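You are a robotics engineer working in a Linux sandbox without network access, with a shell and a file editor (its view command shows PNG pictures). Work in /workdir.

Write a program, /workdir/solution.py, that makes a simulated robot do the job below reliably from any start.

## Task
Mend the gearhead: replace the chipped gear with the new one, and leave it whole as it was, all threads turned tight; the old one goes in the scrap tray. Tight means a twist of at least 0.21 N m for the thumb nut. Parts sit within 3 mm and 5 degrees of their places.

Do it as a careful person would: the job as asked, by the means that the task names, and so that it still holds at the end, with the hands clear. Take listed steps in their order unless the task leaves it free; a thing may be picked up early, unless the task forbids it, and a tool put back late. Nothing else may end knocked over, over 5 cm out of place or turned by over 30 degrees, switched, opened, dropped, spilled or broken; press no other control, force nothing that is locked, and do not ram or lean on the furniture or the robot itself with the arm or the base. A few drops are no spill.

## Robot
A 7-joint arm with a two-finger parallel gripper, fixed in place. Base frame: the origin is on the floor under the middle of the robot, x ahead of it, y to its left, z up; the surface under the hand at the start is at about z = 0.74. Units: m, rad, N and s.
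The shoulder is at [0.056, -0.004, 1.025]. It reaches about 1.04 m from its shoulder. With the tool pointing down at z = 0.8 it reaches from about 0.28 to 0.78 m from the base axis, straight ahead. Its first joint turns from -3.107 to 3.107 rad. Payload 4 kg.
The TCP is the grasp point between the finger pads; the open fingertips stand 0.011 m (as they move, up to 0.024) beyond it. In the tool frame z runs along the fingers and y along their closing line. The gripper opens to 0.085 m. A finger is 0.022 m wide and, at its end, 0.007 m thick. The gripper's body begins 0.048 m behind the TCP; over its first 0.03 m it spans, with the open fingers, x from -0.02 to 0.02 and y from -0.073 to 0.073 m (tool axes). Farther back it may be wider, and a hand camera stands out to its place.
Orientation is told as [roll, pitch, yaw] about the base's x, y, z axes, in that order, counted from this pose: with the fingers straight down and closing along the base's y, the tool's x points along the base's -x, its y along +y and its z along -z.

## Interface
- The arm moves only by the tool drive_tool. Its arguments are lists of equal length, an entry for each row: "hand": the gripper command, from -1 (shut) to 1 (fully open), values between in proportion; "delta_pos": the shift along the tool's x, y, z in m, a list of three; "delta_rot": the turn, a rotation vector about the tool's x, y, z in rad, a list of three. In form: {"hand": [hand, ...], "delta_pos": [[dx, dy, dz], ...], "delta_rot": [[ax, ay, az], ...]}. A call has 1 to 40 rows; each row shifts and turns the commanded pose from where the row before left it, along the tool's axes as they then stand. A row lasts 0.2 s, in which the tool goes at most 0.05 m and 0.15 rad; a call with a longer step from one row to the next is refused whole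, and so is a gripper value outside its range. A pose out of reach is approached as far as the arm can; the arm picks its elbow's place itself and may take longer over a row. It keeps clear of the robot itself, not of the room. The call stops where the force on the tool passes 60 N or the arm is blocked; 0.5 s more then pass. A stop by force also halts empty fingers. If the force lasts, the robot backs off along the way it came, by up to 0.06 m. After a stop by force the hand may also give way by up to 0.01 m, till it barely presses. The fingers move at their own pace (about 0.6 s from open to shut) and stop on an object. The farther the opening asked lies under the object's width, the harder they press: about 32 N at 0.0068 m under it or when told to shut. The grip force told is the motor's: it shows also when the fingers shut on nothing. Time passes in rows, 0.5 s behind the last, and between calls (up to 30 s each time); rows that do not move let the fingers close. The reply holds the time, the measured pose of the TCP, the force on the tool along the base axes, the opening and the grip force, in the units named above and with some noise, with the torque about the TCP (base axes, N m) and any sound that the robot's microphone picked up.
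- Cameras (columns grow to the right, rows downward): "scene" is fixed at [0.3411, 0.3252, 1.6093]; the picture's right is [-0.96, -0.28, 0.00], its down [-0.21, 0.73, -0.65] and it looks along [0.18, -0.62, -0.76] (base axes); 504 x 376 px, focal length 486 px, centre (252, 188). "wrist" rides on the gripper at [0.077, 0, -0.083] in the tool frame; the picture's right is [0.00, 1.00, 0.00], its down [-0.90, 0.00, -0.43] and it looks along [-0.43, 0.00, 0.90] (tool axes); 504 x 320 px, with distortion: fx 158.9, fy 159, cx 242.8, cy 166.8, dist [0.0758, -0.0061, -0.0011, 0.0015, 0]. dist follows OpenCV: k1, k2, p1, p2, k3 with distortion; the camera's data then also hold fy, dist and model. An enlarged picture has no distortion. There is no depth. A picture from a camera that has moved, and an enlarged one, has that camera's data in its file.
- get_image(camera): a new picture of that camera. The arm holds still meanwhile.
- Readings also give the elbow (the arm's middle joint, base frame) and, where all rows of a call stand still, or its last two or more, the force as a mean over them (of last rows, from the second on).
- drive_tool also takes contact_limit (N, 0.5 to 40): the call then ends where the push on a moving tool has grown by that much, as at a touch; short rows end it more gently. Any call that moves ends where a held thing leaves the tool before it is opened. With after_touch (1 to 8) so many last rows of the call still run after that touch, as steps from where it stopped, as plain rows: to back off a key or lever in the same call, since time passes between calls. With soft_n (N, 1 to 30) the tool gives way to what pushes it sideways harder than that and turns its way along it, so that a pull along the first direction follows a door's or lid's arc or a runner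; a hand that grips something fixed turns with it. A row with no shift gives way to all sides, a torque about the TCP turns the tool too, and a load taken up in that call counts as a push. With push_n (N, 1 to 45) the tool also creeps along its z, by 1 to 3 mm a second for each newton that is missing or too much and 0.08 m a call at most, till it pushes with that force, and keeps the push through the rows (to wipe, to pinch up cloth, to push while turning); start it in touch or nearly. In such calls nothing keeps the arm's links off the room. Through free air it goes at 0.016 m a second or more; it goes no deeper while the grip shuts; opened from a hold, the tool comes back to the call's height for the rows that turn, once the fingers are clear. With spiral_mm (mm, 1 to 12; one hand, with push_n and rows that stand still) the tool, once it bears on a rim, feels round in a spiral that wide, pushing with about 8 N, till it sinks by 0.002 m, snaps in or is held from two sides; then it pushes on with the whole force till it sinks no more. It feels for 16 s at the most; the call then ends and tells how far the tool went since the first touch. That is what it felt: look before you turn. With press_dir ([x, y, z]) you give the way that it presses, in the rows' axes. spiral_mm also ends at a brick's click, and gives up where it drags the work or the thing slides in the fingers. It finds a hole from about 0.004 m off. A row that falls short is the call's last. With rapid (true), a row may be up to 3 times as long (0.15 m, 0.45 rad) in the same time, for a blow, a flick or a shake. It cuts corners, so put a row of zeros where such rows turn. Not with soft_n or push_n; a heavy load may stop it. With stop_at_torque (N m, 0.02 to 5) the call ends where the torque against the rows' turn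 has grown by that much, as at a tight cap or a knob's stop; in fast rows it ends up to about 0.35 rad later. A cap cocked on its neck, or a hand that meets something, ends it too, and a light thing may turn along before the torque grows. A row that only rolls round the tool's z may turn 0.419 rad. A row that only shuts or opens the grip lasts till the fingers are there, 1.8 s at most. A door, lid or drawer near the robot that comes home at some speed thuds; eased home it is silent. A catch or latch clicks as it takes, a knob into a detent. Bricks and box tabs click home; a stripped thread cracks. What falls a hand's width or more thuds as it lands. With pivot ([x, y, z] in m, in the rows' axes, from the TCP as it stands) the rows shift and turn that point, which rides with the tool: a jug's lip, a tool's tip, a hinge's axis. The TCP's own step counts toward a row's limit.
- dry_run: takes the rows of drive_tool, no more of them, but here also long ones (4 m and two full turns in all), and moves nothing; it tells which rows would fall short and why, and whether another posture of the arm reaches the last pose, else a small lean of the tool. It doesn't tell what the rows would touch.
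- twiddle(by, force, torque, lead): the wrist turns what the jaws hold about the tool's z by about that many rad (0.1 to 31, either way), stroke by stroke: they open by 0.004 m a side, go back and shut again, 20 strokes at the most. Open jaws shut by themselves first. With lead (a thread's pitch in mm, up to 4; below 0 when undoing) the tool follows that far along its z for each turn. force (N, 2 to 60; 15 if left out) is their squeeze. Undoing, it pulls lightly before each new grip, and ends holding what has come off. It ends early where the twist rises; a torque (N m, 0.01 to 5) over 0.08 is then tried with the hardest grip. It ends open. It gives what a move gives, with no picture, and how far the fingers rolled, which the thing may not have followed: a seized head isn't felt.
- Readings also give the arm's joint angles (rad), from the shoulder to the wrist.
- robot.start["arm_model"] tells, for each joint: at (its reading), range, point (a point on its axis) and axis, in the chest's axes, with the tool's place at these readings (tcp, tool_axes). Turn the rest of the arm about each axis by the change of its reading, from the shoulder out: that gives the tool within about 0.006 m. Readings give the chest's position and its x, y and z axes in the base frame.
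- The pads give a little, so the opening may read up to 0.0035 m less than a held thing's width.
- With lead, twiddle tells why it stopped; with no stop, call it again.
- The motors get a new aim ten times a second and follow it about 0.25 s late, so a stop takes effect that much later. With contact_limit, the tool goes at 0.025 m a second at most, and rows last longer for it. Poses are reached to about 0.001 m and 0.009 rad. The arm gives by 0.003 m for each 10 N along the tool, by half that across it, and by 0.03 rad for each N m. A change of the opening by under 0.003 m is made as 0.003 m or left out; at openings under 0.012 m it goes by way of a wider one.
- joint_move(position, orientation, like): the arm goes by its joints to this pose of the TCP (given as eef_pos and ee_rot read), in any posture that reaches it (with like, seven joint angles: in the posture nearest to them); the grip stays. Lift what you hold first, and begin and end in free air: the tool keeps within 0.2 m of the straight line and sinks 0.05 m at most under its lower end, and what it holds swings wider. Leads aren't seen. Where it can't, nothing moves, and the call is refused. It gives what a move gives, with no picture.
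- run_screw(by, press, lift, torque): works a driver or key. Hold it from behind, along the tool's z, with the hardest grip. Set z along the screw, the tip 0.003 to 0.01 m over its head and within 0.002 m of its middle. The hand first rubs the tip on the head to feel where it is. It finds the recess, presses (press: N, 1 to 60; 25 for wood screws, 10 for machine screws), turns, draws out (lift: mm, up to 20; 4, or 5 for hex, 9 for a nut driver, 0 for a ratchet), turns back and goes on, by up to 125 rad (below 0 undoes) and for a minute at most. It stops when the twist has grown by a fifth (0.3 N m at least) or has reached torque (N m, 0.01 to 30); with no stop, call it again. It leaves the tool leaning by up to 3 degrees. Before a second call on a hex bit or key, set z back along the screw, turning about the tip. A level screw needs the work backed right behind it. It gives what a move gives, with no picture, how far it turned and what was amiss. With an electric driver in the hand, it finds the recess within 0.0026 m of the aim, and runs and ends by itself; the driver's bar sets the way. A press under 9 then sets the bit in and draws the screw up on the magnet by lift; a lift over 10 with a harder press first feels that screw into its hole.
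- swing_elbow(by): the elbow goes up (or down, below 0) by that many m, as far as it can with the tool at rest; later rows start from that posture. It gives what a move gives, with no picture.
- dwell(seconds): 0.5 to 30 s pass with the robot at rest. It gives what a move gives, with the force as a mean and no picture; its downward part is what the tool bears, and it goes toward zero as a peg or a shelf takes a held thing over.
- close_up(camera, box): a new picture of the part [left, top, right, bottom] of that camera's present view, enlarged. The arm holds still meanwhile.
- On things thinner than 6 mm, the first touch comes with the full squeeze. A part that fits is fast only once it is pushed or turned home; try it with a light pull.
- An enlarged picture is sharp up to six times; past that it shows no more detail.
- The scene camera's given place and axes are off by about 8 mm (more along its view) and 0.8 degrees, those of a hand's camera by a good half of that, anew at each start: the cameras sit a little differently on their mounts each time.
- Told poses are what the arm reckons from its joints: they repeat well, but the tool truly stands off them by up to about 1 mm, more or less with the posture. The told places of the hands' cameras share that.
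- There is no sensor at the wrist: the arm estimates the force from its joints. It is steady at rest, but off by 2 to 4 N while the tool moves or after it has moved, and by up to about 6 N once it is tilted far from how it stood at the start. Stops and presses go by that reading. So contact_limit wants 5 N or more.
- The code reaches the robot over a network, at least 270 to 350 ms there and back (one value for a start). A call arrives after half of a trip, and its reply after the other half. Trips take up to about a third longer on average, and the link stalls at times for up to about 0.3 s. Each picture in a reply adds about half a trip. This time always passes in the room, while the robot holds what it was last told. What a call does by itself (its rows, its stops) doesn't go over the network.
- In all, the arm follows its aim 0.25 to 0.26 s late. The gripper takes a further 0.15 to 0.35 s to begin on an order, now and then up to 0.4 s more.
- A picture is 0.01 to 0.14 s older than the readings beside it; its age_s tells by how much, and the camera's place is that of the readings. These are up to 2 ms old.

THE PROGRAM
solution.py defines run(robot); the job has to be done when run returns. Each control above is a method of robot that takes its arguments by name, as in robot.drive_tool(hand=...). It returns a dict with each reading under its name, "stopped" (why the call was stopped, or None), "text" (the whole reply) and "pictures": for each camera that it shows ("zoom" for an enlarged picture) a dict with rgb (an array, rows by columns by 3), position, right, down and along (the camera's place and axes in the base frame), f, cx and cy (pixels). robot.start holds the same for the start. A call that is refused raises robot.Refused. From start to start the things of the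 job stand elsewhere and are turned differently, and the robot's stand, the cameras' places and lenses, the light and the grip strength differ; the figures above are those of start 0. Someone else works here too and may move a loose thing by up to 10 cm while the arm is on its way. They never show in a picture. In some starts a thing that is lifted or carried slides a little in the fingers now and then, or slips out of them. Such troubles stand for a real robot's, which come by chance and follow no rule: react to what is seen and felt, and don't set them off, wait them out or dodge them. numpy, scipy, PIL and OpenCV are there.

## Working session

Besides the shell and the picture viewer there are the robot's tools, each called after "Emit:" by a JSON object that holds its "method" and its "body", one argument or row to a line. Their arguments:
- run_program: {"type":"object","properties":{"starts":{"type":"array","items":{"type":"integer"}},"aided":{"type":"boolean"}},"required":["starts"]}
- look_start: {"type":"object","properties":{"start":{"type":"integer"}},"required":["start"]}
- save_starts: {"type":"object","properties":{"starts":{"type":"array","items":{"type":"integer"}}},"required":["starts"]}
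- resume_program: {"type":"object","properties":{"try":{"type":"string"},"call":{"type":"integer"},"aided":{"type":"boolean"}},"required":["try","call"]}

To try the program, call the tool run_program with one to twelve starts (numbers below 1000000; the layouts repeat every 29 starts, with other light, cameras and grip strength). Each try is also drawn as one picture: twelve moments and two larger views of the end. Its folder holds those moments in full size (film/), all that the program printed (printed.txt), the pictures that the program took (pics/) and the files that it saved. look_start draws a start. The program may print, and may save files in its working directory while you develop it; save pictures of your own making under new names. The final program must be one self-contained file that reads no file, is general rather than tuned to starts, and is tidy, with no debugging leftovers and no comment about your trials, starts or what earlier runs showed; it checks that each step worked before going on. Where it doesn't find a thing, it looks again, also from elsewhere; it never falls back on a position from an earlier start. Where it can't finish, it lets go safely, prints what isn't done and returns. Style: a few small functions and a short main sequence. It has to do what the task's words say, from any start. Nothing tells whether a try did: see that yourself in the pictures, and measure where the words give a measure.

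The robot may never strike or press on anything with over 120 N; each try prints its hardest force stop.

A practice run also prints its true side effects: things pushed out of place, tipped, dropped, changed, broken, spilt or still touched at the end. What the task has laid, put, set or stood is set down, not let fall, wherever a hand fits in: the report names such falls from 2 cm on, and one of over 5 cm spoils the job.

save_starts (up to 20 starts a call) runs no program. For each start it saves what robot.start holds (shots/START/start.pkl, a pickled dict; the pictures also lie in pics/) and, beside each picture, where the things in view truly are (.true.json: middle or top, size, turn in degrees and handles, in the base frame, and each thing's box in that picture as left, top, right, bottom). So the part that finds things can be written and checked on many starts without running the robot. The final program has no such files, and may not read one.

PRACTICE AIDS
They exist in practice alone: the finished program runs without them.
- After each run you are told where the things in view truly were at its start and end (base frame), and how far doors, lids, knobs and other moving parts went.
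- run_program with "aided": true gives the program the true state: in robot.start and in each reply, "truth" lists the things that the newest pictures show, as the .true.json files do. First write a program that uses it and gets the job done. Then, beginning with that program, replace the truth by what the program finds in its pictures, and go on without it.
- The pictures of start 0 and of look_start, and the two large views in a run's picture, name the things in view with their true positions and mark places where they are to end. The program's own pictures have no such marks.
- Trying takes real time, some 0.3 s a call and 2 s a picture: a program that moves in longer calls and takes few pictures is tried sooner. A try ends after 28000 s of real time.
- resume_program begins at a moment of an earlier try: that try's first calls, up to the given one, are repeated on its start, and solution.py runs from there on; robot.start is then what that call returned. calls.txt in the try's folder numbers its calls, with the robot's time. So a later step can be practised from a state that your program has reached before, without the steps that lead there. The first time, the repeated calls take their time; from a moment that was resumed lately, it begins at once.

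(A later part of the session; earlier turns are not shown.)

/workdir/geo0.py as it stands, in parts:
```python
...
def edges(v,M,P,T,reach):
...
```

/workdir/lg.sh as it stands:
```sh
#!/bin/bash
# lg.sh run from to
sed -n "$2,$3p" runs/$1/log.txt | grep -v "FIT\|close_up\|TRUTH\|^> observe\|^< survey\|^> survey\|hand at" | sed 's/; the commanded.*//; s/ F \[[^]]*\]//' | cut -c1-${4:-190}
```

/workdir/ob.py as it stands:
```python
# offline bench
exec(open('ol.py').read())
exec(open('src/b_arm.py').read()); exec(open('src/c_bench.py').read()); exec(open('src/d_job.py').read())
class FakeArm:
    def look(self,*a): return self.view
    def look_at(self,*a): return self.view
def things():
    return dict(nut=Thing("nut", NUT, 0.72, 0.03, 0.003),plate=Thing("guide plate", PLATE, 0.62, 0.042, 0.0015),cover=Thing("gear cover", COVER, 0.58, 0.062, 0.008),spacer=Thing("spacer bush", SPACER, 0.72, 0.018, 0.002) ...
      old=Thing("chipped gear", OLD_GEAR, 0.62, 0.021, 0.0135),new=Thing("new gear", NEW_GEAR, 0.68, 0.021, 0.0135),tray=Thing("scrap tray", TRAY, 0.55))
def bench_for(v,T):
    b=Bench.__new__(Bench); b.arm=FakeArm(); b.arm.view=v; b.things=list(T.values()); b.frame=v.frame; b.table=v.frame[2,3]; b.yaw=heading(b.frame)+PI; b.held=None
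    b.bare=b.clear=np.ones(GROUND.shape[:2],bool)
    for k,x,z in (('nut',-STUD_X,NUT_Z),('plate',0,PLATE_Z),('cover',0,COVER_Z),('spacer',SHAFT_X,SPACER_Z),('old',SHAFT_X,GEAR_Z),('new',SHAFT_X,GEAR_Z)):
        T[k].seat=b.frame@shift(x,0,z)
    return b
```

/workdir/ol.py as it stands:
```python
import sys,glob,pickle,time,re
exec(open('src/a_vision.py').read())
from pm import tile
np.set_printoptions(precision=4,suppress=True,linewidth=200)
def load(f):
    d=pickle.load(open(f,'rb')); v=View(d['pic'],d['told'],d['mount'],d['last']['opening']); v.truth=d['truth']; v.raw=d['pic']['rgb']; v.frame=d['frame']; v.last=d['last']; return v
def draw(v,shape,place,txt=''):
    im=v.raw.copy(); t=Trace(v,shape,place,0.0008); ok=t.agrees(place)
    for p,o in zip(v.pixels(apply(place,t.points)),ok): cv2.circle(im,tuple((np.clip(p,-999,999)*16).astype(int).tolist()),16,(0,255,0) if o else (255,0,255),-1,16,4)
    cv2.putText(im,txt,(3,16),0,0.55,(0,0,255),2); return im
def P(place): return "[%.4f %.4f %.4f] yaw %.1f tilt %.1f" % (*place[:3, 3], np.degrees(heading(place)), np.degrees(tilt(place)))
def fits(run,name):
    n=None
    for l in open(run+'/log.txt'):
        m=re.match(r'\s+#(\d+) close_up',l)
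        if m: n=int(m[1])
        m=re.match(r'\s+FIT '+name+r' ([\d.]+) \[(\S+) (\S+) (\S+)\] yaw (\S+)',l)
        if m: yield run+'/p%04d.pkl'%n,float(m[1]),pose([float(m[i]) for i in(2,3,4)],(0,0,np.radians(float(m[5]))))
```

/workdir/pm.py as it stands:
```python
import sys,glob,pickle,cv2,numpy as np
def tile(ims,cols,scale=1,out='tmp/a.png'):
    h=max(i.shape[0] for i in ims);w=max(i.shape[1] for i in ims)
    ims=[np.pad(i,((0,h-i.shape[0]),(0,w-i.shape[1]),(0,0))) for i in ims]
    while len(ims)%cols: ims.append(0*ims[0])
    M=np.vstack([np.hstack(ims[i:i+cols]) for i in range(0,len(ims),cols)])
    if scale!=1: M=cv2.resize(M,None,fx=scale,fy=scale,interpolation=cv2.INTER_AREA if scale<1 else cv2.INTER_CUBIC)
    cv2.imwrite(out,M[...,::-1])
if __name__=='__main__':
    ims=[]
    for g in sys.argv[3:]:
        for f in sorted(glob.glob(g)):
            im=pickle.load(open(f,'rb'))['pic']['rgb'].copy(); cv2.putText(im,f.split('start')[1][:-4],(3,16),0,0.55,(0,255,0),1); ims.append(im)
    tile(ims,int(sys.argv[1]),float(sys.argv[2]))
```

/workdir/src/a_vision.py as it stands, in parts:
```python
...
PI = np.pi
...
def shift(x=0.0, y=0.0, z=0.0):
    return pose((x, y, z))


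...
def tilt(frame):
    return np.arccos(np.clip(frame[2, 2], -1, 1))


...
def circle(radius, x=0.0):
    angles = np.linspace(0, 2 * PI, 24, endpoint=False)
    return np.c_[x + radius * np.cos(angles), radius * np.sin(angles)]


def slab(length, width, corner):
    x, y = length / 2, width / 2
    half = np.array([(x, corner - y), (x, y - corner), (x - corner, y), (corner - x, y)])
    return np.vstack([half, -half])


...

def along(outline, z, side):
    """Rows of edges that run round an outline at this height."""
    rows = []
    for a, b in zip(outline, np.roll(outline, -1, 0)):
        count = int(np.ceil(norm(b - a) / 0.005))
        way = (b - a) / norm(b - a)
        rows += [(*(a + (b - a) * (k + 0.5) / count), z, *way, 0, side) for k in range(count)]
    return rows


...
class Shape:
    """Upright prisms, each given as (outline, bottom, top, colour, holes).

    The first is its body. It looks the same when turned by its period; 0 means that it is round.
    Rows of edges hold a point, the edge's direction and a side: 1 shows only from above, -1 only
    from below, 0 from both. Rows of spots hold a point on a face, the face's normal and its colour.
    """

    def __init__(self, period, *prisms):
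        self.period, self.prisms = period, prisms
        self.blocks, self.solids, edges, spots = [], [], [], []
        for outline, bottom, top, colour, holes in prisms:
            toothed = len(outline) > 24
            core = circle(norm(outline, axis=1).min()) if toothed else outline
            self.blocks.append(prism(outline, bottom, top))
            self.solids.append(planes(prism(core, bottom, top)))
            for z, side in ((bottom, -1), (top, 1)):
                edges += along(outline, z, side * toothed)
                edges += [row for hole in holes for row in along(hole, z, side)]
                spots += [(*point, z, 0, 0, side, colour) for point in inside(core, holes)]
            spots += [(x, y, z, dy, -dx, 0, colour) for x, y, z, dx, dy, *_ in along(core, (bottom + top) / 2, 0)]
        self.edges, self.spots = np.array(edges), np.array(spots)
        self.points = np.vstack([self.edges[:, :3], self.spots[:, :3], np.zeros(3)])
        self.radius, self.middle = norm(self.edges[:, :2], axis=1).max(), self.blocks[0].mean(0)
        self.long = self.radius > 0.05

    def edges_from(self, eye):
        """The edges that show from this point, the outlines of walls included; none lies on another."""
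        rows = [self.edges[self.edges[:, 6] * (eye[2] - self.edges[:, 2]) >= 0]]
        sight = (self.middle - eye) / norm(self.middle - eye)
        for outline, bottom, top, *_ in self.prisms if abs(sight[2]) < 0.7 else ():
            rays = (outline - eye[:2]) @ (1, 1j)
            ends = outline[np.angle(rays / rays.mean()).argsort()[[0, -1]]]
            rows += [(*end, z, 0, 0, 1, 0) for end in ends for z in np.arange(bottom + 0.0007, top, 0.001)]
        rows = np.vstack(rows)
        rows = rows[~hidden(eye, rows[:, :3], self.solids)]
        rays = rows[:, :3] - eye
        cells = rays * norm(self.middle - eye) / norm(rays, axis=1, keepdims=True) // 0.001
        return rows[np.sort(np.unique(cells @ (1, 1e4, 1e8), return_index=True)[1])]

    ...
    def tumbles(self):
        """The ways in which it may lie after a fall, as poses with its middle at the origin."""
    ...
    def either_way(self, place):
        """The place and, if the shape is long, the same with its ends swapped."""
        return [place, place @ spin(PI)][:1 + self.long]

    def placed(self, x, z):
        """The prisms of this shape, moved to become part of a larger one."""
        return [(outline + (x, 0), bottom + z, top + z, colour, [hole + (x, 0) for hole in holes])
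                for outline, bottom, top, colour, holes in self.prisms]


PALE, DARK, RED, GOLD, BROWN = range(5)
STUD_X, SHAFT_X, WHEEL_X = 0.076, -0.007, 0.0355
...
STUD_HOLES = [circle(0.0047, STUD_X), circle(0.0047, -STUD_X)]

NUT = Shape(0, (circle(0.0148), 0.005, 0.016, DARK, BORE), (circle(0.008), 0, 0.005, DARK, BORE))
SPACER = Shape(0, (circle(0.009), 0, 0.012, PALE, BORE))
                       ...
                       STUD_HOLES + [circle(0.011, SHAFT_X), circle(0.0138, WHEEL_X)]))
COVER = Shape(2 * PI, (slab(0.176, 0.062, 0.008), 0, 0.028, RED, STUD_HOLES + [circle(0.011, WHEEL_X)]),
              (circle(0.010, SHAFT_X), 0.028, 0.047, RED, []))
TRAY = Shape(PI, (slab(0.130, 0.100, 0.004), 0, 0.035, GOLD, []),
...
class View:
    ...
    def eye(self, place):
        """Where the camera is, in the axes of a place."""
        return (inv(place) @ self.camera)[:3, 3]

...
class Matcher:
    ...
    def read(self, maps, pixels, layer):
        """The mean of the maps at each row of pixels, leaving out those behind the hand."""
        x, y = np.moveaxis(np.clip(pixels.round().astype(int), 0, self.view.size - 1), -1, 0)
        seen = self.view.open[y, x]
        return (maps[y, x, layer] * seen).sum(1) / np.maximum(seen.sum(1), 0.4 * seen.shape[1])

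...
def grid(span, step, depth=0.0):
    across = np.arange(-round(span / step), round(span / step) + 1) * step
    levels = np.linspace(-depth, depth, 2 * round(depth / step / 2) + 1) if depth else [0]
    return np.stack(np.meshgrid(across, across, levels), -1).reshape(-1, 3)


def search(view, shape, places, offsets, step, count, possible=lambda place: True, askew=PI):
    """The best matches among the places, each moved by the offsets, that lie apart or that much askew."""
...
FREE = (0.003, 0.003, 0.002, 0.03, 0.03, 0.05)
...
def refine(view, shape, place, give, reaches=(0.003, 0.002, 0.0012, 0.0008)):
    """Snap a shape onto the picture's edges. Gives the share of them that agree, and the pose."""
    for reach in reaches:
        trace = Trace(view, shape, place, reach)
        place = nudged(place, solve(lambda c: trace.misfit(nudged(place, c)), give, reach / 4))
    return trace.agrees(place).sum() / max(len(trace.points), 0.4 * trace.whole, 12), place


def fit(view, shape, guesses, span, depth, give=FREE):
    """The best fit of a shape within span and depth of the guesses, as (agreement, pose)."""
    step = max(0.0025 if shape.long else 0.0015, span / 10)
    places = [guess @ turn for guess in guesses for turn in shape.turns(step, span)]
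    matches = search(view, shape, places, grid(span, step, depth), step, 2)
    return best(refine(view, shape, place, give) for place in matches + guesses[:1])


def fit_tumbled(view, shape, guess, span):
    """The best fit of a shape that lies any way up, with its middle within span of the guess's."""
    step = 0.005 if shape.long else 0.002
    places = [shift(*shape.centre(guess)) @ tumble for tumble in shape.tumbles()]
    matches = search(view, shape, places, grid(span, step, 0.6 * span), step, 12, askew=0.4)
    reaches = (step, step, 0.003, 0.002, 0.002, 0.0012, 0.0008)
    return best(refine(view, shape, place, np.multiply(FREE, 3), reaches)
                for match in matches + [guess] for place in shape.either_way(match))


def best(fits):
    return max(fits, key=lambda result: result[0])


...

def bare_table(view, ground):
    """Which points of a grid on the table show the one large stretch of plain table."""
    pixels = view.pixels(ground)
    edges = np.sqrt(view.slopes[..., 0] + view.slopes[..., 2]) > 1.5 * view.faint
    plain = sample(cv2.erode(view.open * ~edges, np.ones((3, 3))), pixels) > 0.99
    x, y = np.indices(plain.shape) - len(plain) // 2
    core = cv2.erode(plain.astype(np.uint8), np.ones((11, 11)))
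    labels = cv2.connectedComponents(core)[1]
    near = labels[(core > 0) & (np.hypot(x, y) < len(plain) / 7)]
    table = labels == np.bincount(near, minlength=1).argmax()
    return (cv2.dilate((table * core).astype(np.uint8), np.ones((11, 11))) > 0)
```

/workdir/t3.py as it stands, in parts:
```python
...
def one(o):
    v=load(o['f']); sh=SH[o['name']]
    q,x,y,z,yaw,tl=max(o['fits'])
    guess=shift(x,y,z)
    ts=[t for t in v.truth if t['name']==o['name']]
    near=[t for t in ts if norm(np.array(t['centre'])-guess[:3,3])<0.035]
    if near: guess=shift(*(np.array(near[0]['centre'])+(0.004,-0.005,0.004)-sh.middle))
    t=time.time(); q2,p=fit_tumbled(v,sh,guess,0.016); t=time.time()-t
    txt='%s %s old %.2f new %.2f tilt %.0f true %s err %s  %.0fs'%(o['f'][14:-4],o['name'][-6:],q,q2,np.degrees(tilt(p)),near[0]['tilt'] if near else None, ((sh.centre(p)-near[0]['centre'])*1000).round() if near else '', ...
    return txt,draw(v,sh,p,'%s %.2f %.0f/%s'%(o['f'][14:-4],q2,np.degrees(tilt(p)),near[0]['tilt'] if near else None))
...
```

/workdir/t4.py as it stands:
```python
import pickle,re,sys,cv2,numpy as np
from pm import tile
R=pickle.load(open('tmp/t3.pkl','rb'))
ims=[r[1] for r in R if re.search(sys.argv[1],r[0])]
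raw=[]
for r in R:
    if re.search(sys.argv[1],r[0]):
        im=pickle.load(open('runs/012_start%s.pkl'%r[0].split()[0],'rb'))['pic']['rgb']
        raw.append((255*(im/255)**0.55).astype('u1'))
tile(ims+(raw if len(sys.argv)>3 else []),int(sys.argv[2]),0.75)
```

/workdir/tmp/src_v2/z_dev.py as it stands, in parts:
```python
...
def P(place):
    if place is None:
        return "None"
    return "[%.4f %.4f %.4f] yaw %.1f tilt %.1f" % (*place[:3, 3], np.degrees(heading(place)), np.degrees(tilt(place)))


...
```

```bash
cd /workdir && sed -i 's/(circle(0.008), 0, 0.005, DARK, BORE))/(circle(0.0088), 0, 0.005, DARK, [circle(0.005)]))/' src/a_vision.py && export OMP_NUM_THREADS=1 OPENBLAS_NUM_THREADS=1; time python3 t3.py 'gear|plate'
```

```text
161
89/p0276 d gear old 0.55 new 0.83 tilt 24 true 24 err [ 3. -1. -5.]  5s
89/p0279 d gear old 0.82 new 0.84 tilt 24 true 24 err [ 3. -2. -8.]  5s
89/p0283 d gear old 0.91 new 0.06 tilt 6 true None err   1s
89/p0285 d gear old 0.90 new 0.90 tilt 24 true 24 err [ 3. -1. -5.]  4s
89/p0309 d gear old 0.88 new 0.88 tilt 23 true 23 err [ 3. -1. -6.]  5s
89/p0364 d gear old 0.51 new 0.70 tilt 1 true 0 err [ 0. -2. -6.]  4s
89/p0367 d gear old 0.78 new 0.80 tilt 1 true 0 err [  0.  -2. -10.]  4s
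89/p0373 d gear old 0.83 new 0.50 tilt 7 true 0 err [ -2.   3. -12.]  4s
89/p0384 d gear old 0.65 new 0.64 tilt 1 true 0 err [ 1. -1. -7.]  3s
91/p0228  plate old 0.51 new 0.90 tilt 4 true 170 err [-0.  1. -2.]  6s
91/p0231  plate old 0.81 new 0.89 tilt 4 true 170 err [-0.  2. -2.]  7s
91/p0260  cover old 0.23 new 0.35 tilt 159 true None err   8s
91/p0263  cover old 0.77 new 0.67 tilt 138 true 138 err [-4.  8.  4.]  20s
91/p0266  cover old 0.43 new 0.27 tilt 23 true None err   13s
91/p0269  cover old 0.39 new 0.70 tilt 138 true 138 err [-4.  8.  6.]  20s
91/p0274  cover old 0.53 new 0.58 tilt 168 true None err   14s
91/p0278  cover old 0.73 new 0.74 tilt 138 true 138 err [-3.  8.  6.]  26s
91/p0289  cover old 0.50 new 0.46 tilt 169 true None err   19s
91/p0292  cover old 0.77 new 0.77 tilt 138 true 138 err [-3.  7. -1.]  24s
91/p0295  cover old 0.47 new 0.54 tilt 74 true None err   12s
91/p0298  cover old 0.80 new 0.81 tilt 138 true 138 err [-4.  6.  5.]  19s
91/p0309  cover old 0.22 new 0.27 tilt 112 true None err   10s
91/p0312  cover old 0.84 new 0.86 tilt 137 true 138 err [ 5. -6.  3.]  20s
91/p0318  cover old 0.85 new 0.85 tilt 137 true 138 err [ 4. -5.  5.]  20s
91/p0339  cover old 0.86 new 0.87 tilt 137 true 138 err [ 4. -5.  5.]  20s
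92/p0195  cover old 0.84 new 0.82 tilt 180 true 0 err [ -0.  -0. -11.]  29s
92/p0242 d gear old 0.41 new 0.77 tilt 179 true 0 err [-0. -0. -6.]  5s
92/p0246 d gear old 0.87 new 0.87 tilt 1 true 0 err [ 1. -2. -7.]  5s
92/p0252 d gear old 0.88 new 0.88 tilt 1 true 0 err [-0. -0. -7.]  5s
92/p0273 d gear old 0.82 new 0.86 tilt 0 true 0 err [ 0. -0. -8.]  5s
92/p0294 d gear old 0.59 new 0.84 tilt 0 true 0 err [-0. -1. -7.]  5s
93/p0242 d gear old 0.17 new 0.12 tilt 7 true None err   1s
93/p0245 d gear old 0.80 new 0.79 tilt 2 true 0 err [ 0.  0. -7.]  4s
93/p0246 d gear old 0.91 new 0.39 tilt 121 true None err   2s
93/p0251 d gear old 0.83 new 0.83 tilt 1 true 0 err [ 0.  2. -6.]  4s
93/p0255 d gear old 0.86 new 0.86 tilt 0 true 0 err [ 0.  2. -6.]  5s
93/p0269 d gear old 0.44 new 0.85 tilt 1 true 0 err [-0.  0. -7.]  4s
93/p0271 d gear old 0.41 new 0.54 tilt 15 true None err   5s
93/p0272 d gear old 0.79 new 0.62 tilt 86 true None err   3s
93/p0275 d gear old 0.85 new 0.85 tilt 1 true 0 err [-1.  2. -6.]  5s
93/p0296 d gear old 0.40 new 0.71 tilt 1 true 0 err [  0.  -0. -10.]  4s
93/p0310 d gear old 0.45 new 0.78 tilt 1 true 0 err [-1. -1. -7.]  3s
93/p0317 d gear old 0.83 new 0.90 tilt 1 true 0 err [ 0. -1. -8.]  5s
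93/p0320 d gear old 0.90 new 0.09 tilt 6 true None err   1s
93/p0323 d gear old 0.19 new 0.63 tilt 75 true None err   1s
94/p0238 d gear old 0.19 new 0.61 tilt 64 true None err   2s
94/p0241 d gear old 0.32 new 0.50 tilt 88 true None err   4s
94/p0248 d gear old 0.91 new 0.40 tilt 90 true None err   1s
94/p0249 d gear old 0.50 new 0.48 tilt 23 true None err   1s
94/p0254 d gear old 0.22 new 0.10 tilt 18 true None err   1s
94/p0256 d gear old 0.08 new 0.11 tilt 10 true None err   1s
94/p0265 d gear old 0.61 new 0.62 tilt 86 true 85 err [  8.   3. -13.]  2s
94/p0267 d gear old 0.85 new 0.35 tilt 69 true 85 err [  4.   4. -11.]  4s
94/p0280 d gear old 0.80 new 0.34 tilt 70 true 85 err [  4.   5. -13.]  2s
94/p0294 d gear old 0.46 new 0.87 tilt 1 true 0 err [-0.  2. -7.]  4s
94/p0297 d gear old 0.40 new 0.77 tilt 1 true 0 err [ -1.   1. -10.]  4s
94/p0303 d gear old 0.88 new 0.85 tilt 1 true 0 err [-1.  1. -6.]  4s
94/p0324 d gear old 0.39 new 0.74 tilt 0 true None err   3s
94/p0338 d gear old 0.79 new 0.83 tilt 0 true 0 err [-1.  1. -9.]  3s
94/p0344 d gear old 0.19 new 0.23 tilt 15 true None err   1s
94/p0347 d gear old 0.85 new 0.24 tilt 138 true None err   1s
94/p0348 d gear old 0.77 new 0.37 tilt 71 true None err   1s
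94/p0350 d gear old 0.38 new 0.69 tilt 1 true 0 err [ -2.   1. -11.]  3s
94/p0353 d gear old 0.32 new 0.32 tilt 93 true None err   1s
94/p0355 d gear old 0.46 new 0.40 tilt 90 true None err   1s
95/p0240 d gear old 0.83 new 0.81 tilt 1 true 0 err [-0. -1. -6.]  4s
95/p0261 d gear old 0.47 new 0.22 tilt 36 true None err   1s
95/p0262 d gear old 0.74 new 0.72 tilt 1 true 0 err [  1.  -1. -11.]  4s
95/p0275 d gear old 0.80 new 0.77 tilt 1 true 0 err [  1.  -3. -11.]  4s
95/p0277 d gear old 0.80 new 0.10 tilt 6 true None err   1s
95/p0281 d gear old 0.35 new 0.13 tilt 10 true None err   1s
95/p0283 d gear old 0.47 new 0.12 tilt 55 true None err   1s
95/p0286 d gear old 0.87 new 0.67 tilt 179 true 0 err [ 0. -2. -5.]  4s
96/p0194  plate old 0.68 new 0.99 tilt 4 true 180 err [-2.  0.  1.]  6s
98/p0193  plate old 0.98 new 0.98 tilt 44 true 44 err [-3. -1.  0.]  6s
98/p0197  plate old 0.99 new 0.97 tilt 44 true 44 err [-2. -1.  0.]  6s
98/p0211  plate old 0.43 new 0.96 tilt 87 true 90 err [-2. -2. -0.]  4s
98/p0214  plate old 0.42 new 0.98 tilt 90 true 90 err [-3. -1.  3.]  5s
98/p0216  plate old 0.79 new 0.45 tilt 104 true None err   4s
98/p0217  plate old 0.31 new 0.72 tilt 65 true None err   6s
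real	4m9.317s
user	8m6.180s
sys	0m1.951s
```

```bash
cd /workdir && python3 t4.py '91/p0278|91/p0318|92/p0195|94/p0265|94/p0267|98/p0217|89/p0373|93/p0272' 4 raw
```

```text
(no output)
```

View /workdir/tmp/a.png

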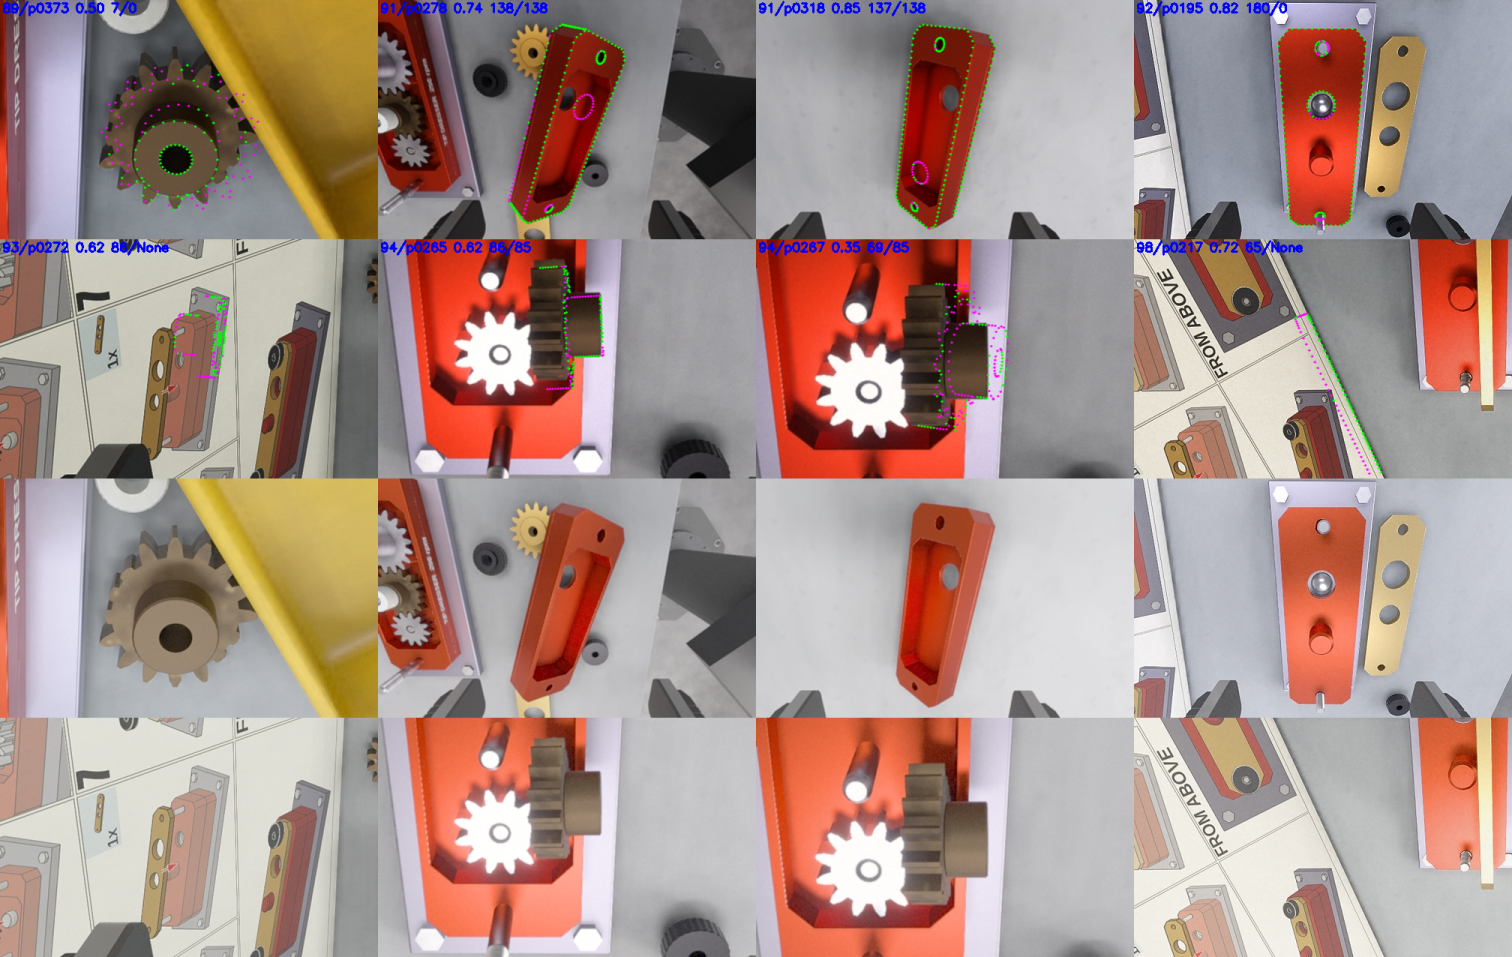

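```bash
cd /workdir && ./lg.sh 012_start94 860 1100 260 | grep -v "observe None" | grep -B6 -m2 "out of reach"; echo; ./lg.sh 012_start91 700 1000 250 | grep -v "observe None" | grep -v "^> \|guesses" | head -64
```

```text
< observe [0.3579 -0.6782 0.7956] yaw -143.2 tilt 113.1
< observe [0.3040 -0.6967 0.7955] yaw -148.4 tilt 109.4
< observe [0.3634 -0.6646 0.7484] yaw -149.1 tilt 70.5
< observe [0.3237 -0.7007 0.7961] yaw -145.5 tilt 113.0
  #352 drive 7 t 1102.0 [0.3547, -0.6688, 0.9572] [-0.11, 0.042, 0.784] o 0.0853 g 0.1 j7 1.918   
  #354 drive 3 t 1106.2 [0.3016, -0.6895, 0.9344] [-0.084, 0.039, 0.785] o 0.0853 g 0.1 j7 1.993   
  #356 drive 4 t 1109.9 [0.3173, -0.6785, 0.943] [-0.082, 0.039, 0.785] o 0.0853 g 0.1 j7 1.925   ['out of reach, approached as far as the arm can: row 2 (row 2: joint 4 at its end (1 is at the shoulder); short by 0.021 m and 0.017 rad)']
< locate TROUBLE the arm fell short of its aim
> let_go t 1109.9 call 356
  #357 drive 1 t 1110.9 [0.3175, -0.6784, 0.943] [-0.08, 0.037, 0.785] o 0.0853 g 0.1 j7 1.925   
  #358 drive 37 t 1119.3 [0.3472, -0.3878, 1.0608] [0.0, 0.002, 2.356] o 0.0853 g 0.0 j7 -3.065   
> locate chipped gear t 1119.3 call 359
  #360 drive 37 t 1128.0 [0.3601, -0.6453, 0.9607] [-0.06, 0.007, 0.538] o 0.0853 g 0.0 j7 1.648   ['out of reach, approached as far as the arm can: row 36 (row 36: joint 4 at its end (1 is at the shoulder); short by 0.008 m and 0.122 rad)']

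  #270 drive 13 t 859.0 [0.2948, -0.4047, 1.0598] [-0.003, -0.004, 2.363] o 0.0851 g 0.1 j7 0.14   
< observe [0.2319 -0.2975 0.7800] yaw 26.5 tilt 134.6| truth [ 0.239 -0.314] foot 0.724 yaw -153.0 tilt 138 err [-7.1 16.5]
< observe [0.3189 -0.4301 0.7720] yaw -135.1 tilt 178.6| truth [ 0.239 -0.314] foot 0.724 yaw -153.0 tilt 138 err [  79.9 -116.1]
  #277 drive 13 t 1030.7 [0.2319, -0.2984, 0.8853] [0.003, 0.005, 0.787] o 0.0851 g 0.0 j7 -1.36   
< observe [0.2312 -0.2975 0.7787] yaw -153.0 tilt 138.1| truth [ 0.239 -0.314] foot 0.724 yaw -153.0 tilt 138 err [-7.8 16.5]
  #279 drive 3 t 1038.9 [0.2355, -0.3066, 0.8351] [0.002, 0.0, 0.471] o 0.0812 g 0.0 j7 -1.606   
  #280 drive 26 t 1044.9 [0.2354, -0.3062, 0.7615] [0.002, 0.0, 0.473] o 0.0812 g 0.1 j7 -1.583 {'contact_limit': 7}  
  #281 drive 1 t 1046.8 [0.2352, -0.3059, 0.7615] [0.0, 0.0, 0.475] o 0.0624 g 39.9 j7 -1.583   
< pinch in hand [0.0002 0.0093 0.0172] yaw 179.8 tilt 138.1 at [0.2312 -0.2975 0.7787] yaw -153.0 tilt 138.1 | truth [ 0.239 -0.314] foot 0.724 yaw -153.0 tilt 138 err [-7.8 16.5]
  #282 drive 4 t 1048.8 [0.2352, -0.3059, 0.7931] [-0.002, 0.0, 0.473] o 0.0624 g 40.2 j7 -1.611 {'contact_limit': 20}  
  #283 drive 13 t 1051.5 [0.1405, -0.4149, 0.8045] [-0.597, -0.068, 0.677] o 0.0039 g 37.7 j7 -1.005  stopped in row 8: the held thing left the tool
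< carry TROUBLE it slipped out of the fingers
< put TROUBLE it slipped out of the fingers
< set_down TROUBLE it slipped out of the fingers
LETGO gear cover slipped True local [ 0.1139 -0.1535  0.0748]
  #284 drive 1 t 1053.3 [0.1405, -0.4148, 0.8047] [-0.599, -0.068, 0.677] o 0.0745 g 0.1 j7 -1.005   
  #285 drive 4 t 1054.9 [0.1406, -0.4152, 0.8358] [-0.597, -0.068, 0.677] o 0.0745 g 0.0 j7 -1.037   
  #286 drive 19 t 1059.6 [0.3464, -0.3159, 1.06] [0.002, 0.0, 2.356] o 0.0745 g 0.0 j7 -0.356   
  #288 drive 17 t 1064.5 [0.1293, -0.4013, 0.8572] [0.002, 0.002, 0.787] o 0.0851 g 0.0 j7 -1.34   
  #290 drive 6 t 1073.3 [0.1288, -0.4014, 1.0603] [0.0, 0.003, 0.787] o 0.0851 g 0.0 j7 -1.148   
< observe [0.1532 -0.3725 0.7734] yaw 37.9 tilt 138.2| truth [ 0.162 -0.386] foot 0.724 yaw -142.0 tilt 138 err [-8.8 13.5]
< observe [0.1531 -0.3724 0.7744] yaw -142.1 tilt 138.4| truth [ 0.162 -0.386] foot 0.724 yaw -142.0 tilt 138 err [-8.9 13.6]
  #297 drive 5 t 1190.8 [0.1536, -0.3722, 0.88] [0.0, 0.0, 0.787] o 0.0851 g 0.1 j7 -1.372   
< observe [0.1523 -0.3723 0.7786] yaw 38.1 tilt 137.8| truth [ 0.162 -0.386] foot 0.724 yaw -142.0 tilt 138 err [-9.7 13.7]
  #299 drive 3 t 1199.1 [0.1584, -0.3798, 0.8358] [-0.002, -0.002, 0.67] o 0.0812 g 0.1 j7 -1.541   
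  #300 drive 26 t 1205.1 [0.1585, -0.3798, 0.7623] [-0.002, -0.002, 0.665] o 0.0812 g 0.2 j7 -1.644 {'contact_limit': 7}  
  #301 drive 1 t 1207.2 [0.1584, -0.3794, 0.7622] [0.003, -0.002, 0.665] o 0.0641 g 39.0 j7 -1.644   
< pinch in hand [-0.0004 0.0094 0.0164] yaw -0.0 tilt 137.6 at [0.1523 -0.3723 0.7786] yaw 38.1 tilt 137.8 | truth [ 0.162 -0.386] foot 0.724 yaw -142.0 tilt 138 err [-9.7 13.7]
  #302 drive 4 t 1209.4 [0.1586, -0.3795, 0.7965] [0.002, -0.002, 0.665] o 0.0641 g 39.8 j7 -1.59 {'contact_limit': 20}  
  #303 drive 31 t 1216.4 [0.6729, -0.2102, 0.8096] [-1.002, -0.016, 0.773] o 0.0641 g 39.9 j7 -2.224   
< carry [0.6585 -0.1966 0.7710] yaw 45.0 tilt 80.3
  #304 drive 24 t 1220.4 [0.6728, -0.2105, 0.7823] [-1.002, -0.014, 0.772] o 0.0641 g 39.2 j7 -2.232 {'contact_limit': 7} stopped in row 16: the force on the tool changed by as much as was asked
< lower True over 0.0122
  #305 drive 1 t 1221.8 [0.6737, -0.2108, 0.784] [-1.005, -0.016, 0.773] o 0.084 g 0.0 j7 -2.232   
  #306 drive 3 t 1223.2 [0.6544, -0.1924, 0.7985] [-1.002, -0.014, 0.773] o 0.084 g 0.1 j7 -2.22   
< put True
  #307 drive 5 t 1225.1 [0.6551, -0.1926, 0.8456] [-1.002, -0.014, 0.773] o 0.084 g 0.0 j7 -2.157   
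  #308 drive 8 t 1227.7 [0.6588, -0.1975, 0.903] [0.003, 0.002, 0.785] o 0.084 g 0.0 j7 -1.96   
  #310 drive 5 t 1231.4 [0.6273, -0.1873, 1.0608] [-0.002, -0.002, 0.783] o 0.084 g 0.0 j7 -1.972   
< observe [0.7256 -0.2733 0.7762] yaw -143.2 tilt 137.1| truth [ 0.715 -0.259] foot 0.724 yaw -143.0 tilt 138 err [ 10.6 -14.3]
< observe [0.7258 -0.2733 0.7757] yaw -143.0 tilt 137.2| truth [ 0.715 -0.259] foot 0.724 yaw -143.0 tilt 138 err [ 10.8 -14.3]
  #317 drive 6 t 1377.1 [0.7201, -0.2711, 0.9089] [-0.049, -0.025, 0.787] o 0.084 g 0.0 j7 -1.922   
< observe [0.7247 -0.2714 0.7779] yaw -143.5 tilt 137.1| truth [ 0.715 -0.259] foot 0.724 yaw -143.0 tilt 138 err [  9.7 -12.4]
  #319 drive 2 t 1385.2 [0.7201, -0.2711, 0.9253] [-0.053, -0.026, 0.787] o 0.0812 g 0.1 j7 -1.929   
  #320 drive 25 t 1389.0 [0.7178, -0.2672, 0.9553] [-0.04, 0.026, 1.719] o 0.0812 g 0.1 j7 -1.03   ['out of reach, approached as far as the arm can: row 8 (row 8: joint 4 at its end (1 is at the shoulder); short by 0.002 m and 0.07 rad)']
< pinch TROUBLE the arm fell short of its aim
  #321 drive 1 t 1390.4 [0.7173, -0.2677, 0.9555] [-0.042, 0.023, 1.719] o 0.0851 g 0.2 j7 -1.028   
  #322 drive 11 t 1394.0 [0.3454, -0.3176, 1.0594] [-0.005, -0.002, 2.356] o 0.0851 g 0.0 j7 0.234   
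  #324 drive 22 t 1399.9 [0.7183, -0.2694, 0.9052] [-0.054, -0.025, 0.787] o 0.0851 g 0.0 j7 -1.801   
< observe [0.7245 -0.2716 0.7783] yaw -143.6 tilt 137.1| truth [ 0.715 -0.259] foot 0.724 yaw -143.0 tilt 138 err [  9.5 -12.6]
  #326 drive 2 t 1408.0 [0.7188, -0.2696, 0.9218] [-0.056, -0.026, 0.789] o 0.0812 g 0.0 j7 -1.822   
  #327 drive 25 t 1411.5 [0.7168, -0.266, 0.9558] [-0.03, 0.032, 1.974] o 0.0812 g 0.1 j7 -0.778   ['out of reach, approached as far as the arm can: row 10 (row 10: joint 4 at its end (1 is at the shoulder); short by 0.002 m and 0.07 rad)']
< pinch TROUBLE the arm fell short of its aim
  #328 drive 1 t 1412.8 [0.7168, -0.2661, 0.9563] [-0.033, 0.029, 1.972] o 0.0851 g 0.1 j7 -0.778   
  #329 drive 11 t 1416.4 [0.3459, -0.3157, 1.0594] [-0.007, 0.002, 2.354] o 0.0851 g 0.1 j7 0.525   
  #331 drive 22 t 1422.3 [0.7187, -0.2701, 0.9059] [-0.052, -0.024, 0.785] o 0.0851 g 0.0 j7 -1.74   
< observe [0.7246 -0.2716 0.7780] yaw 36.4 tilt 137.2| truth [ 0.715 -0.259] foot 0.724 yaw -143.0 tilt 138 err [  9.6 -12.6]
  #333 drive 2 t 1430.1 [0.7177, -0.2699, 0.9213] [-0.052, -0.024, 0.785] o 0.0812 g 0.0 j7 -1.766   
  #334 drive 25 t 1433.2 [0.7163, -0.2662, 0.9547] [-0.03, 0.029, 1.967] o 0.0812 g 0.0 j7 -0.787   ['out of reach, approached as far as the arm can: row 10 (row 10: joint 4 at its end (1 is at the shoulder); short by 0.002 m and 0.07 rad)']
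< pinch TROUBLE the arm fell short of its aim
  #335 drive 1 t 1434.5 [0.7163, -0.2662, 0.9548] [-0.03, 0.03, 1.965] o 0.0851 g 0.1 j7 -0.787   
  #336 drive 11 t 1438.1 [0.3465, -0.3166, 1.0598] [-0.004, 0.002, 2.357] o 0.0851 g 0.1 j7 0.771   
  #338 drive 22 t 1443.9 [0.7183, -0.2695, 0.9048] [-0.049, -0.023, 0.787] o 0.0851 g 0.0 j7 -1.723   
< observe [0.7247 -0.2716 0.7784] yaw 36.4 tilt 137.2| truth [ 0.715 -0.259] foot 0.724 yaw -143.0 tilt 138 err [  9.7 -12.6]
```

```bash
cd /workdir && grep -h "^< survey" runs/012_*/log.txt runs/011_*/log.txt | awk '{print $3}' | sort -n | tr '\n' ' '; python3 - <<'EOF'
import cv2,pickle
from pm import tile
R='runs/012_start94/'
tile([cv2.imread(R+'s0236.png')[...,::-1],pickle.load(open(R+'p0236.pkl','rb'))['pic']['rgb'],cv2.imread(R+'s0278.png')[...,::-1]],3)
EOF
```

```text
TROUBLE TROUBLE 2463 3094 3153 15246 15483 15511 15704 16981 17340 17364 17490 17658 17661 17980 18226 18582 18603 18616 18710 21691 24803 31994 33558 33629 33642 33650 33663 33663 33712 33745 33745 33833 33890 33900 33905 33930 34505 35087 35489 35571 35945 35995 36092 36112 36200 36226 36305 36477 36602 36660 36720 36806 36942 36963 37127 37180 37267 37366 37369 37458 37475 37493 37614 37685 37824 37829 37842 37867 37876 37974 37985 38007 38084 38146 38163 38232 38251 38366 38449 38453 38529 38535 38592 38593 38652 38684 38691 38711 38803 38826 38844 38875 38875 38877 38878 38896 38896 38939 38958 38965 39012 39045 39416 39423 39460 39600 39747 39985 40262 40711 40771 40834 40854 
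```

View /workdir/tmp/a.png

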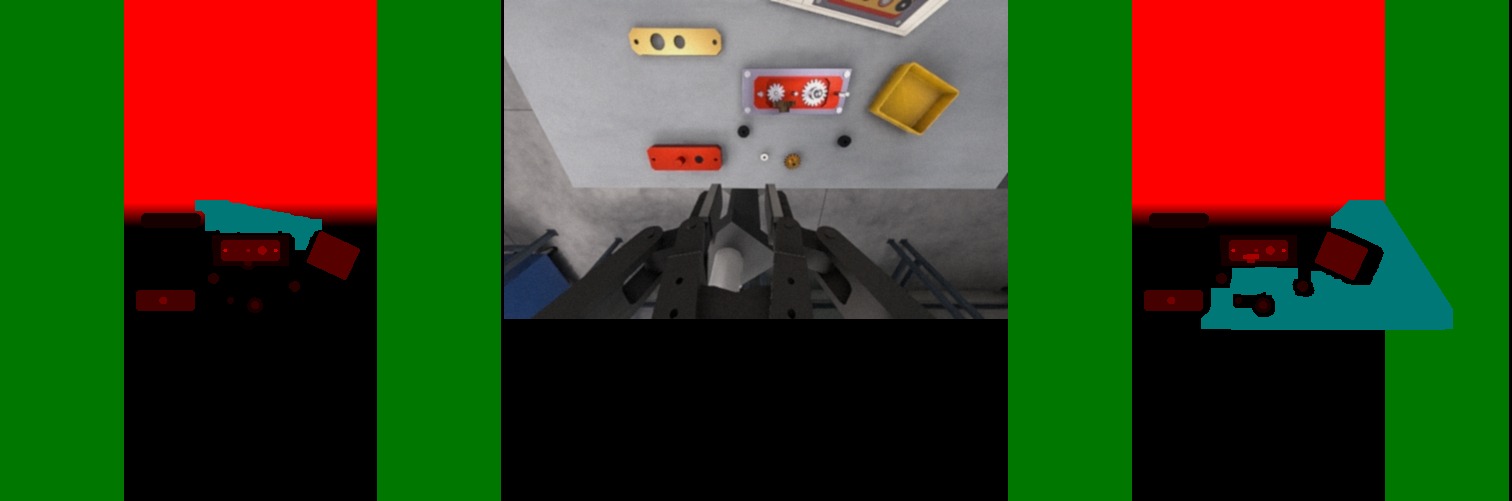

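```bash
cd /workdir && python3 - <<'EOF'
s=open('src/a_vision.py').read()
def rep(a,b,n=1):
    global s
    assert s.count(a)>=1,a
    s=s.replace(a,b)
rep('''def along(outline, z, side):
    """Rows of edges that run round an outline at this height."""''','''def along(outline, z, shown=(-1, 1)):
    """Rows of edges that run round an outline at this height."""''')
rep('z, *way, 0, side) for k','z, *way, 0, *shown) for k')
rep('''    """Upright prisms, each given as (outline, bottom, top, colour, holes).

    The first is its body. It looks the same when turned by its period; 0 means that it is round.
    Rows of edges hold a point, the edge's direction and a side: 1 shows only from above, -1 only
    from below, 0 from both. Rows of spots hold a point on a face, the face's normal and its colour.
''','''    """Upright prisms, each given as (outline, bottom, top, colour, holes on top, holes below).

    The first is its body. It looks the same when turned by its period; 0 means that it is round.
    Rows of edges hold a point, the edge's direction, and from where it shows, as a range within -1
    (straight below) to 1 (above). Rows of spots hold a point on a face, its normal and its colour.
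''')
rep('''        for outline, bottom, top, colour, holes in prisms:
            toothed''','''        for outline, bottom, top, colour, *openings in prisms:
            toothed''')
rep('''            for z, side in ((bottom, -1), (top, 1)):
                edges += along(outline, z, side * toothed)
                edges += [row for hole in holes for row in along(hole, z, side)]
''','''            for z, side, holes in ((bottom, -1, openings[-1]), (top, 1, openings[0])):
                edges += along(outline, z, sorted((side, -side / (1 + toothed))))
                edges += [row for hole in holes for row in along(hole, z, sorted((side, 0.15 * side)))]
''')
rep('along(core, (bottom + top) / 2, 0)]','along(core, (bottom + top) / 2)]')
rep('''        rows = [self.edges[self.edges[:, 6] * (eye[2] - self.edges[:, 2]) >= 0]]
        sight = (self.middle - eye) / norm(self.middle - eye)
        for outline, bottom, top, *_ in self.prisms if abs(sight[2]) < 0.7 else ():
''','''        above = (eye - self.middle)[2] / norm(eye - self.middle)
        rows = [self.edges[(self.edges[:, 6] <= above) & (above <= self.edges[:, 7])]]
        for outline, bottom, top, *_ in self.prisms if abs(above) < 0.7 else ():
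''')
rep('(*end, z, 0, 0, 1, 0) for end','(*end, z, 0, 0, 1, -1, 1) for end')
rep('''                for outline, bottom, top, colour, holes in self.prisms]''','''                for outline, bottom, top, colour, holes, *_ in self.prisms]''')
rep('''COVER = Shape(2 * PI, (slab(0.176, 0.062, 0.008), 0, 0.028, RED, STUD_HOLES + [circle(0.011, WHEEL_X)]),
''','''COVER = Shape(2 * PI, (slab(0.176, 0.062, 0.008), 0, 0.028, RED, STUD_HOLES + [circle(0.011, WHEEL_X)],
                       STUD_HOLES + [slab(0.124, 0.05, 0.01)]),
''')
rep('''def fit_tumbled(view, shape, guess, span):''','''def fit_tumbled(view, shape, guess, span, possible):''')
rep('''step, 12, askew=0.4)''','''step, 12, possible, 0.4)''')
rep('''    return best(refine(view, shape, place, np.multiply(FREE, 3), reaches)
                for match in matches + [guess] for place in shape.either_way(match))
''','''    fits = [refine(view, shape, place, np.multiply(FREE, 3), reaches)
            for match in matches + [guess] for place in shape.either_way(match)]
    return max(fits, key=lambda fit: (fit[0] * possible(fit[1]) - 0.4) * len(shape.edges_from(view.eye(fit[1]))))
''')
rep('''def bare_table(view, ground):
    """Which points of a grid on the table show the one large stretch of plain table."""''','''def bare_table(view, ground, known):
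    """Which points of a grid show plain table: the largest stretch near its middle, and those known."""''')
rep('''    table = labels == np.bincount(near, minlength=1).argmax()
    return (cv2.dilate((table * core).astype(np.uint8), np.ones((11, 11))) > 0)''','''    table = np.isin(labels, [np.bincount(near, minlength=1).argmax(), *np.unique(labels[known])])
    return cv2.dilate(table * core, np.ones((11, 11))) > 0''')
open('src/a_vision.py','w').write(s)
EOF
sed -i 's/fit_tumbled(v,sh,guess,0.016)/fit_tumbled(v,sh,guess,0.016,lambda p:True)/' t3.py
cat > t6.py <<'EOF'
exec(open('ob.py').read())
F=['91/p0278','91/p0318','91/p0298','91/p0339']
V=[load('runs/012_start%s.pkl'%f) for f in F]
base=[]
for v,f in zip(V,F):
    ts=[t for t in v.truth if t['name']=='gear cover']; c=np.array(ts[0]['centre'])
    places=[shift(*c)@t for t in COVER.tumbles() if abs(np.degrees(tilt(t))-ts[0]['tilt'])<10]
    m=search(v,COVER,places,grid(0.015,0.005,0.01),0.005,4,askew=0.4)
    base.append(best(refine(v,COVER,q,np.multiply(FREE,3),(0.005,0.005,0.003,0.002,0.0012,0.0008)) for p in m for q in COVER.either_way(p))[1])
R=[]
for l,w,c in product((0.118,0.12,0.122,0.124,0.126,0.128,0.13),(0.046,0.048,0.05,0.052),(0.006,0.008,0.01)):
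    N=Shape(2*PI,(slab(0.176, 0.062, 0.008), 0, 0.028, RED, [], STUD_HOLES + [slab(l,w,c)]))
    res=[refine(v,N,p,FREE,(0.0008,)) for v,p in zip(V,base)]
    R.append((np.mean([x[0] for x in res]),l,w,c))
for r in sorted(R)[-5:]: print(r)
tile([draw(v,COVER,p) for v,p in zip(V,base)],2,1)
EOF
python3 t6.py
```

```text
(np.float64(0.6504412071056169), 0.128, 0.052, 0.006)
(np.float64(0.6540902194541849), 0.124, 0.052, 0.006)
(np.float64(0.6649503104208476), 0.128, 0.052, 0.008)
(np.float64(0.6661689786453162), 0.126, 0.052, 0.008)
(np.float64(0.671525117922781), 0.126, 0.052, 0.006)
```

View /workdir/tmp/a.png

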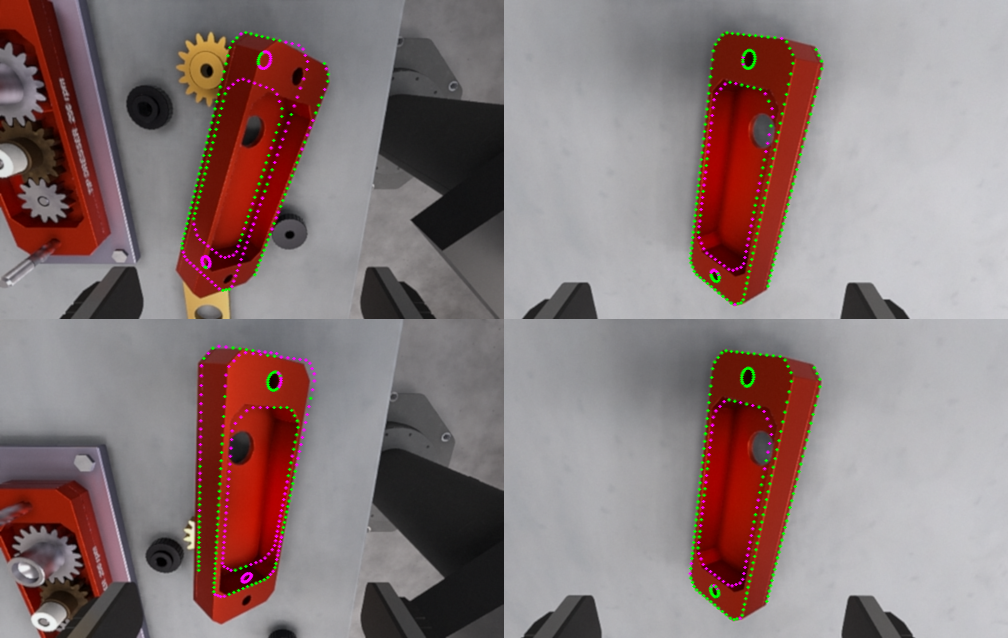

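```bash
cd /workdir && cat > t6.py <<'EOF'
exec(open('ob.py').read())
F=['91/p0278','91/p0318','91/p0298','91/p0339']
V=[load('runs/012_start%s.pkl'%f) for f in F]
base=[]
N0=Shape(2*PI,(slab(0.176, 0.062, 0.008), 0, 0.028, RED, [], STUD_HOLES))
for v,f in zip(V,F):
    ts=[t for t in v.truth if t['name']=='gear cover']; c=np.array(ts[0]['centre'])
    q,p=fit_tumbled(v,N0,shift(*c)@shift(z=-0.01),0.02,lambda p:tilt(p)>2); print(q,P(p)); base.append(p)
R=[]
for l,w,c in product((0.12,0.122,0.124,0.126,0.128,0.13),(0.05,0.052,0.053,0.054,0.056),(0.006,0.008,0.01)):
    N=Shape(2*PI,(slab(0.176, 0.062, 0.008), 0, 0.028, RED, [], STUD_HOLES + [slab(l,w,c)]))
    res=[refine(v,N,p,FREE,(0.0008,)) for v,p in zip(V,base)]
    R.append((np.mean([x[0] for x in res]),l,w,c))
for r in sorted(R)[-5:]: print(r)
_,l,w,c=max(R);N=Shape(2*PI,(slab(0.176, 0.062, 0.008), 0, 0.028, RED, [], STUD_HOLES + [slab(l,w,c)]))
tile([draw(v,N,p) for v,p in zip(V,base)],2,1)
EOF
python3 t6.py
```

```text
0.13541666666666666 [0.2375 -0.3151 0.7521] yaw 0.5 tilt 3.0
0.11627906976744186 [0.7167 -0.2562 0.7460] yaw 1.4 tilt 7.3
0.14516129032258066 [0.1653 -0.3837 0.7502] yaw -0.3 tilt 0.8
0.13846153846153847 [0.7170 -0.2576 0.7478] yaw 0.2 tilt 6.7
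(np.float64(0.133240494842401), 0.13, 0.054, 0.008)
(np.float64(0.133240494842401), 0.13, 0.054, 0.01)
(np.float64(0.133240494842401), 0.13, 0.056, 0.006)
(np.float64(0.133240494842401), 0.13, 0.056, 0.008)
(np.float64(0.133240494842401), 0.13, 0.056, 0.01)
```

View /workdir/tmp/a.png

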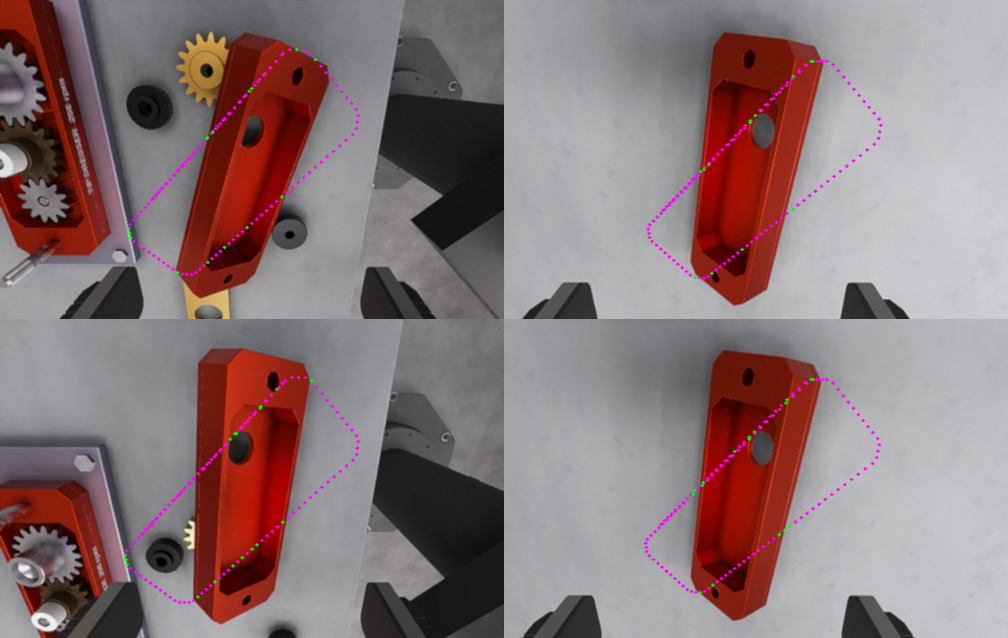

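```bash
cd /workdir && sed -i 's/RED, \[\], STUD_HOLES))/RED, [], STUD_HOLES),COVER.prisms[1])/; s/\[slab(l,w,c)\]))/[slab(l,w,c)]),COVER.prisms[1])/' t6.py && python3 t6.py
```

```text
0.8119266055045872 [0.2312 -0.2976 0.7790] yaw 26.9 tilt 138.0
0.9485714285714286 [0.7247 -0.2714 0.7780] yaw 36.5 tilt 137.1
0.875 [0.1523 -0.3723 0.7787] yaw 38.1 tilt 137.8
0.9608938547486033 [0.7247 -0.2716 0.7785] yaw 36.4 tilt 137.2
(np.float64(0.8674607976175297), 0.128, 0.054, 0.008)
(np.float64(0.8697220000933507), 0.126, 0.053, 0.006)
(np.float64(0.8705174317978723), 0.126, 0.053, 0.008)
(np.float64(0.8757062913573531), 0.126, 0.054, 0.008)
(np.float64(0.8769668133633264), 0.126, 0.054, 0.006)
```

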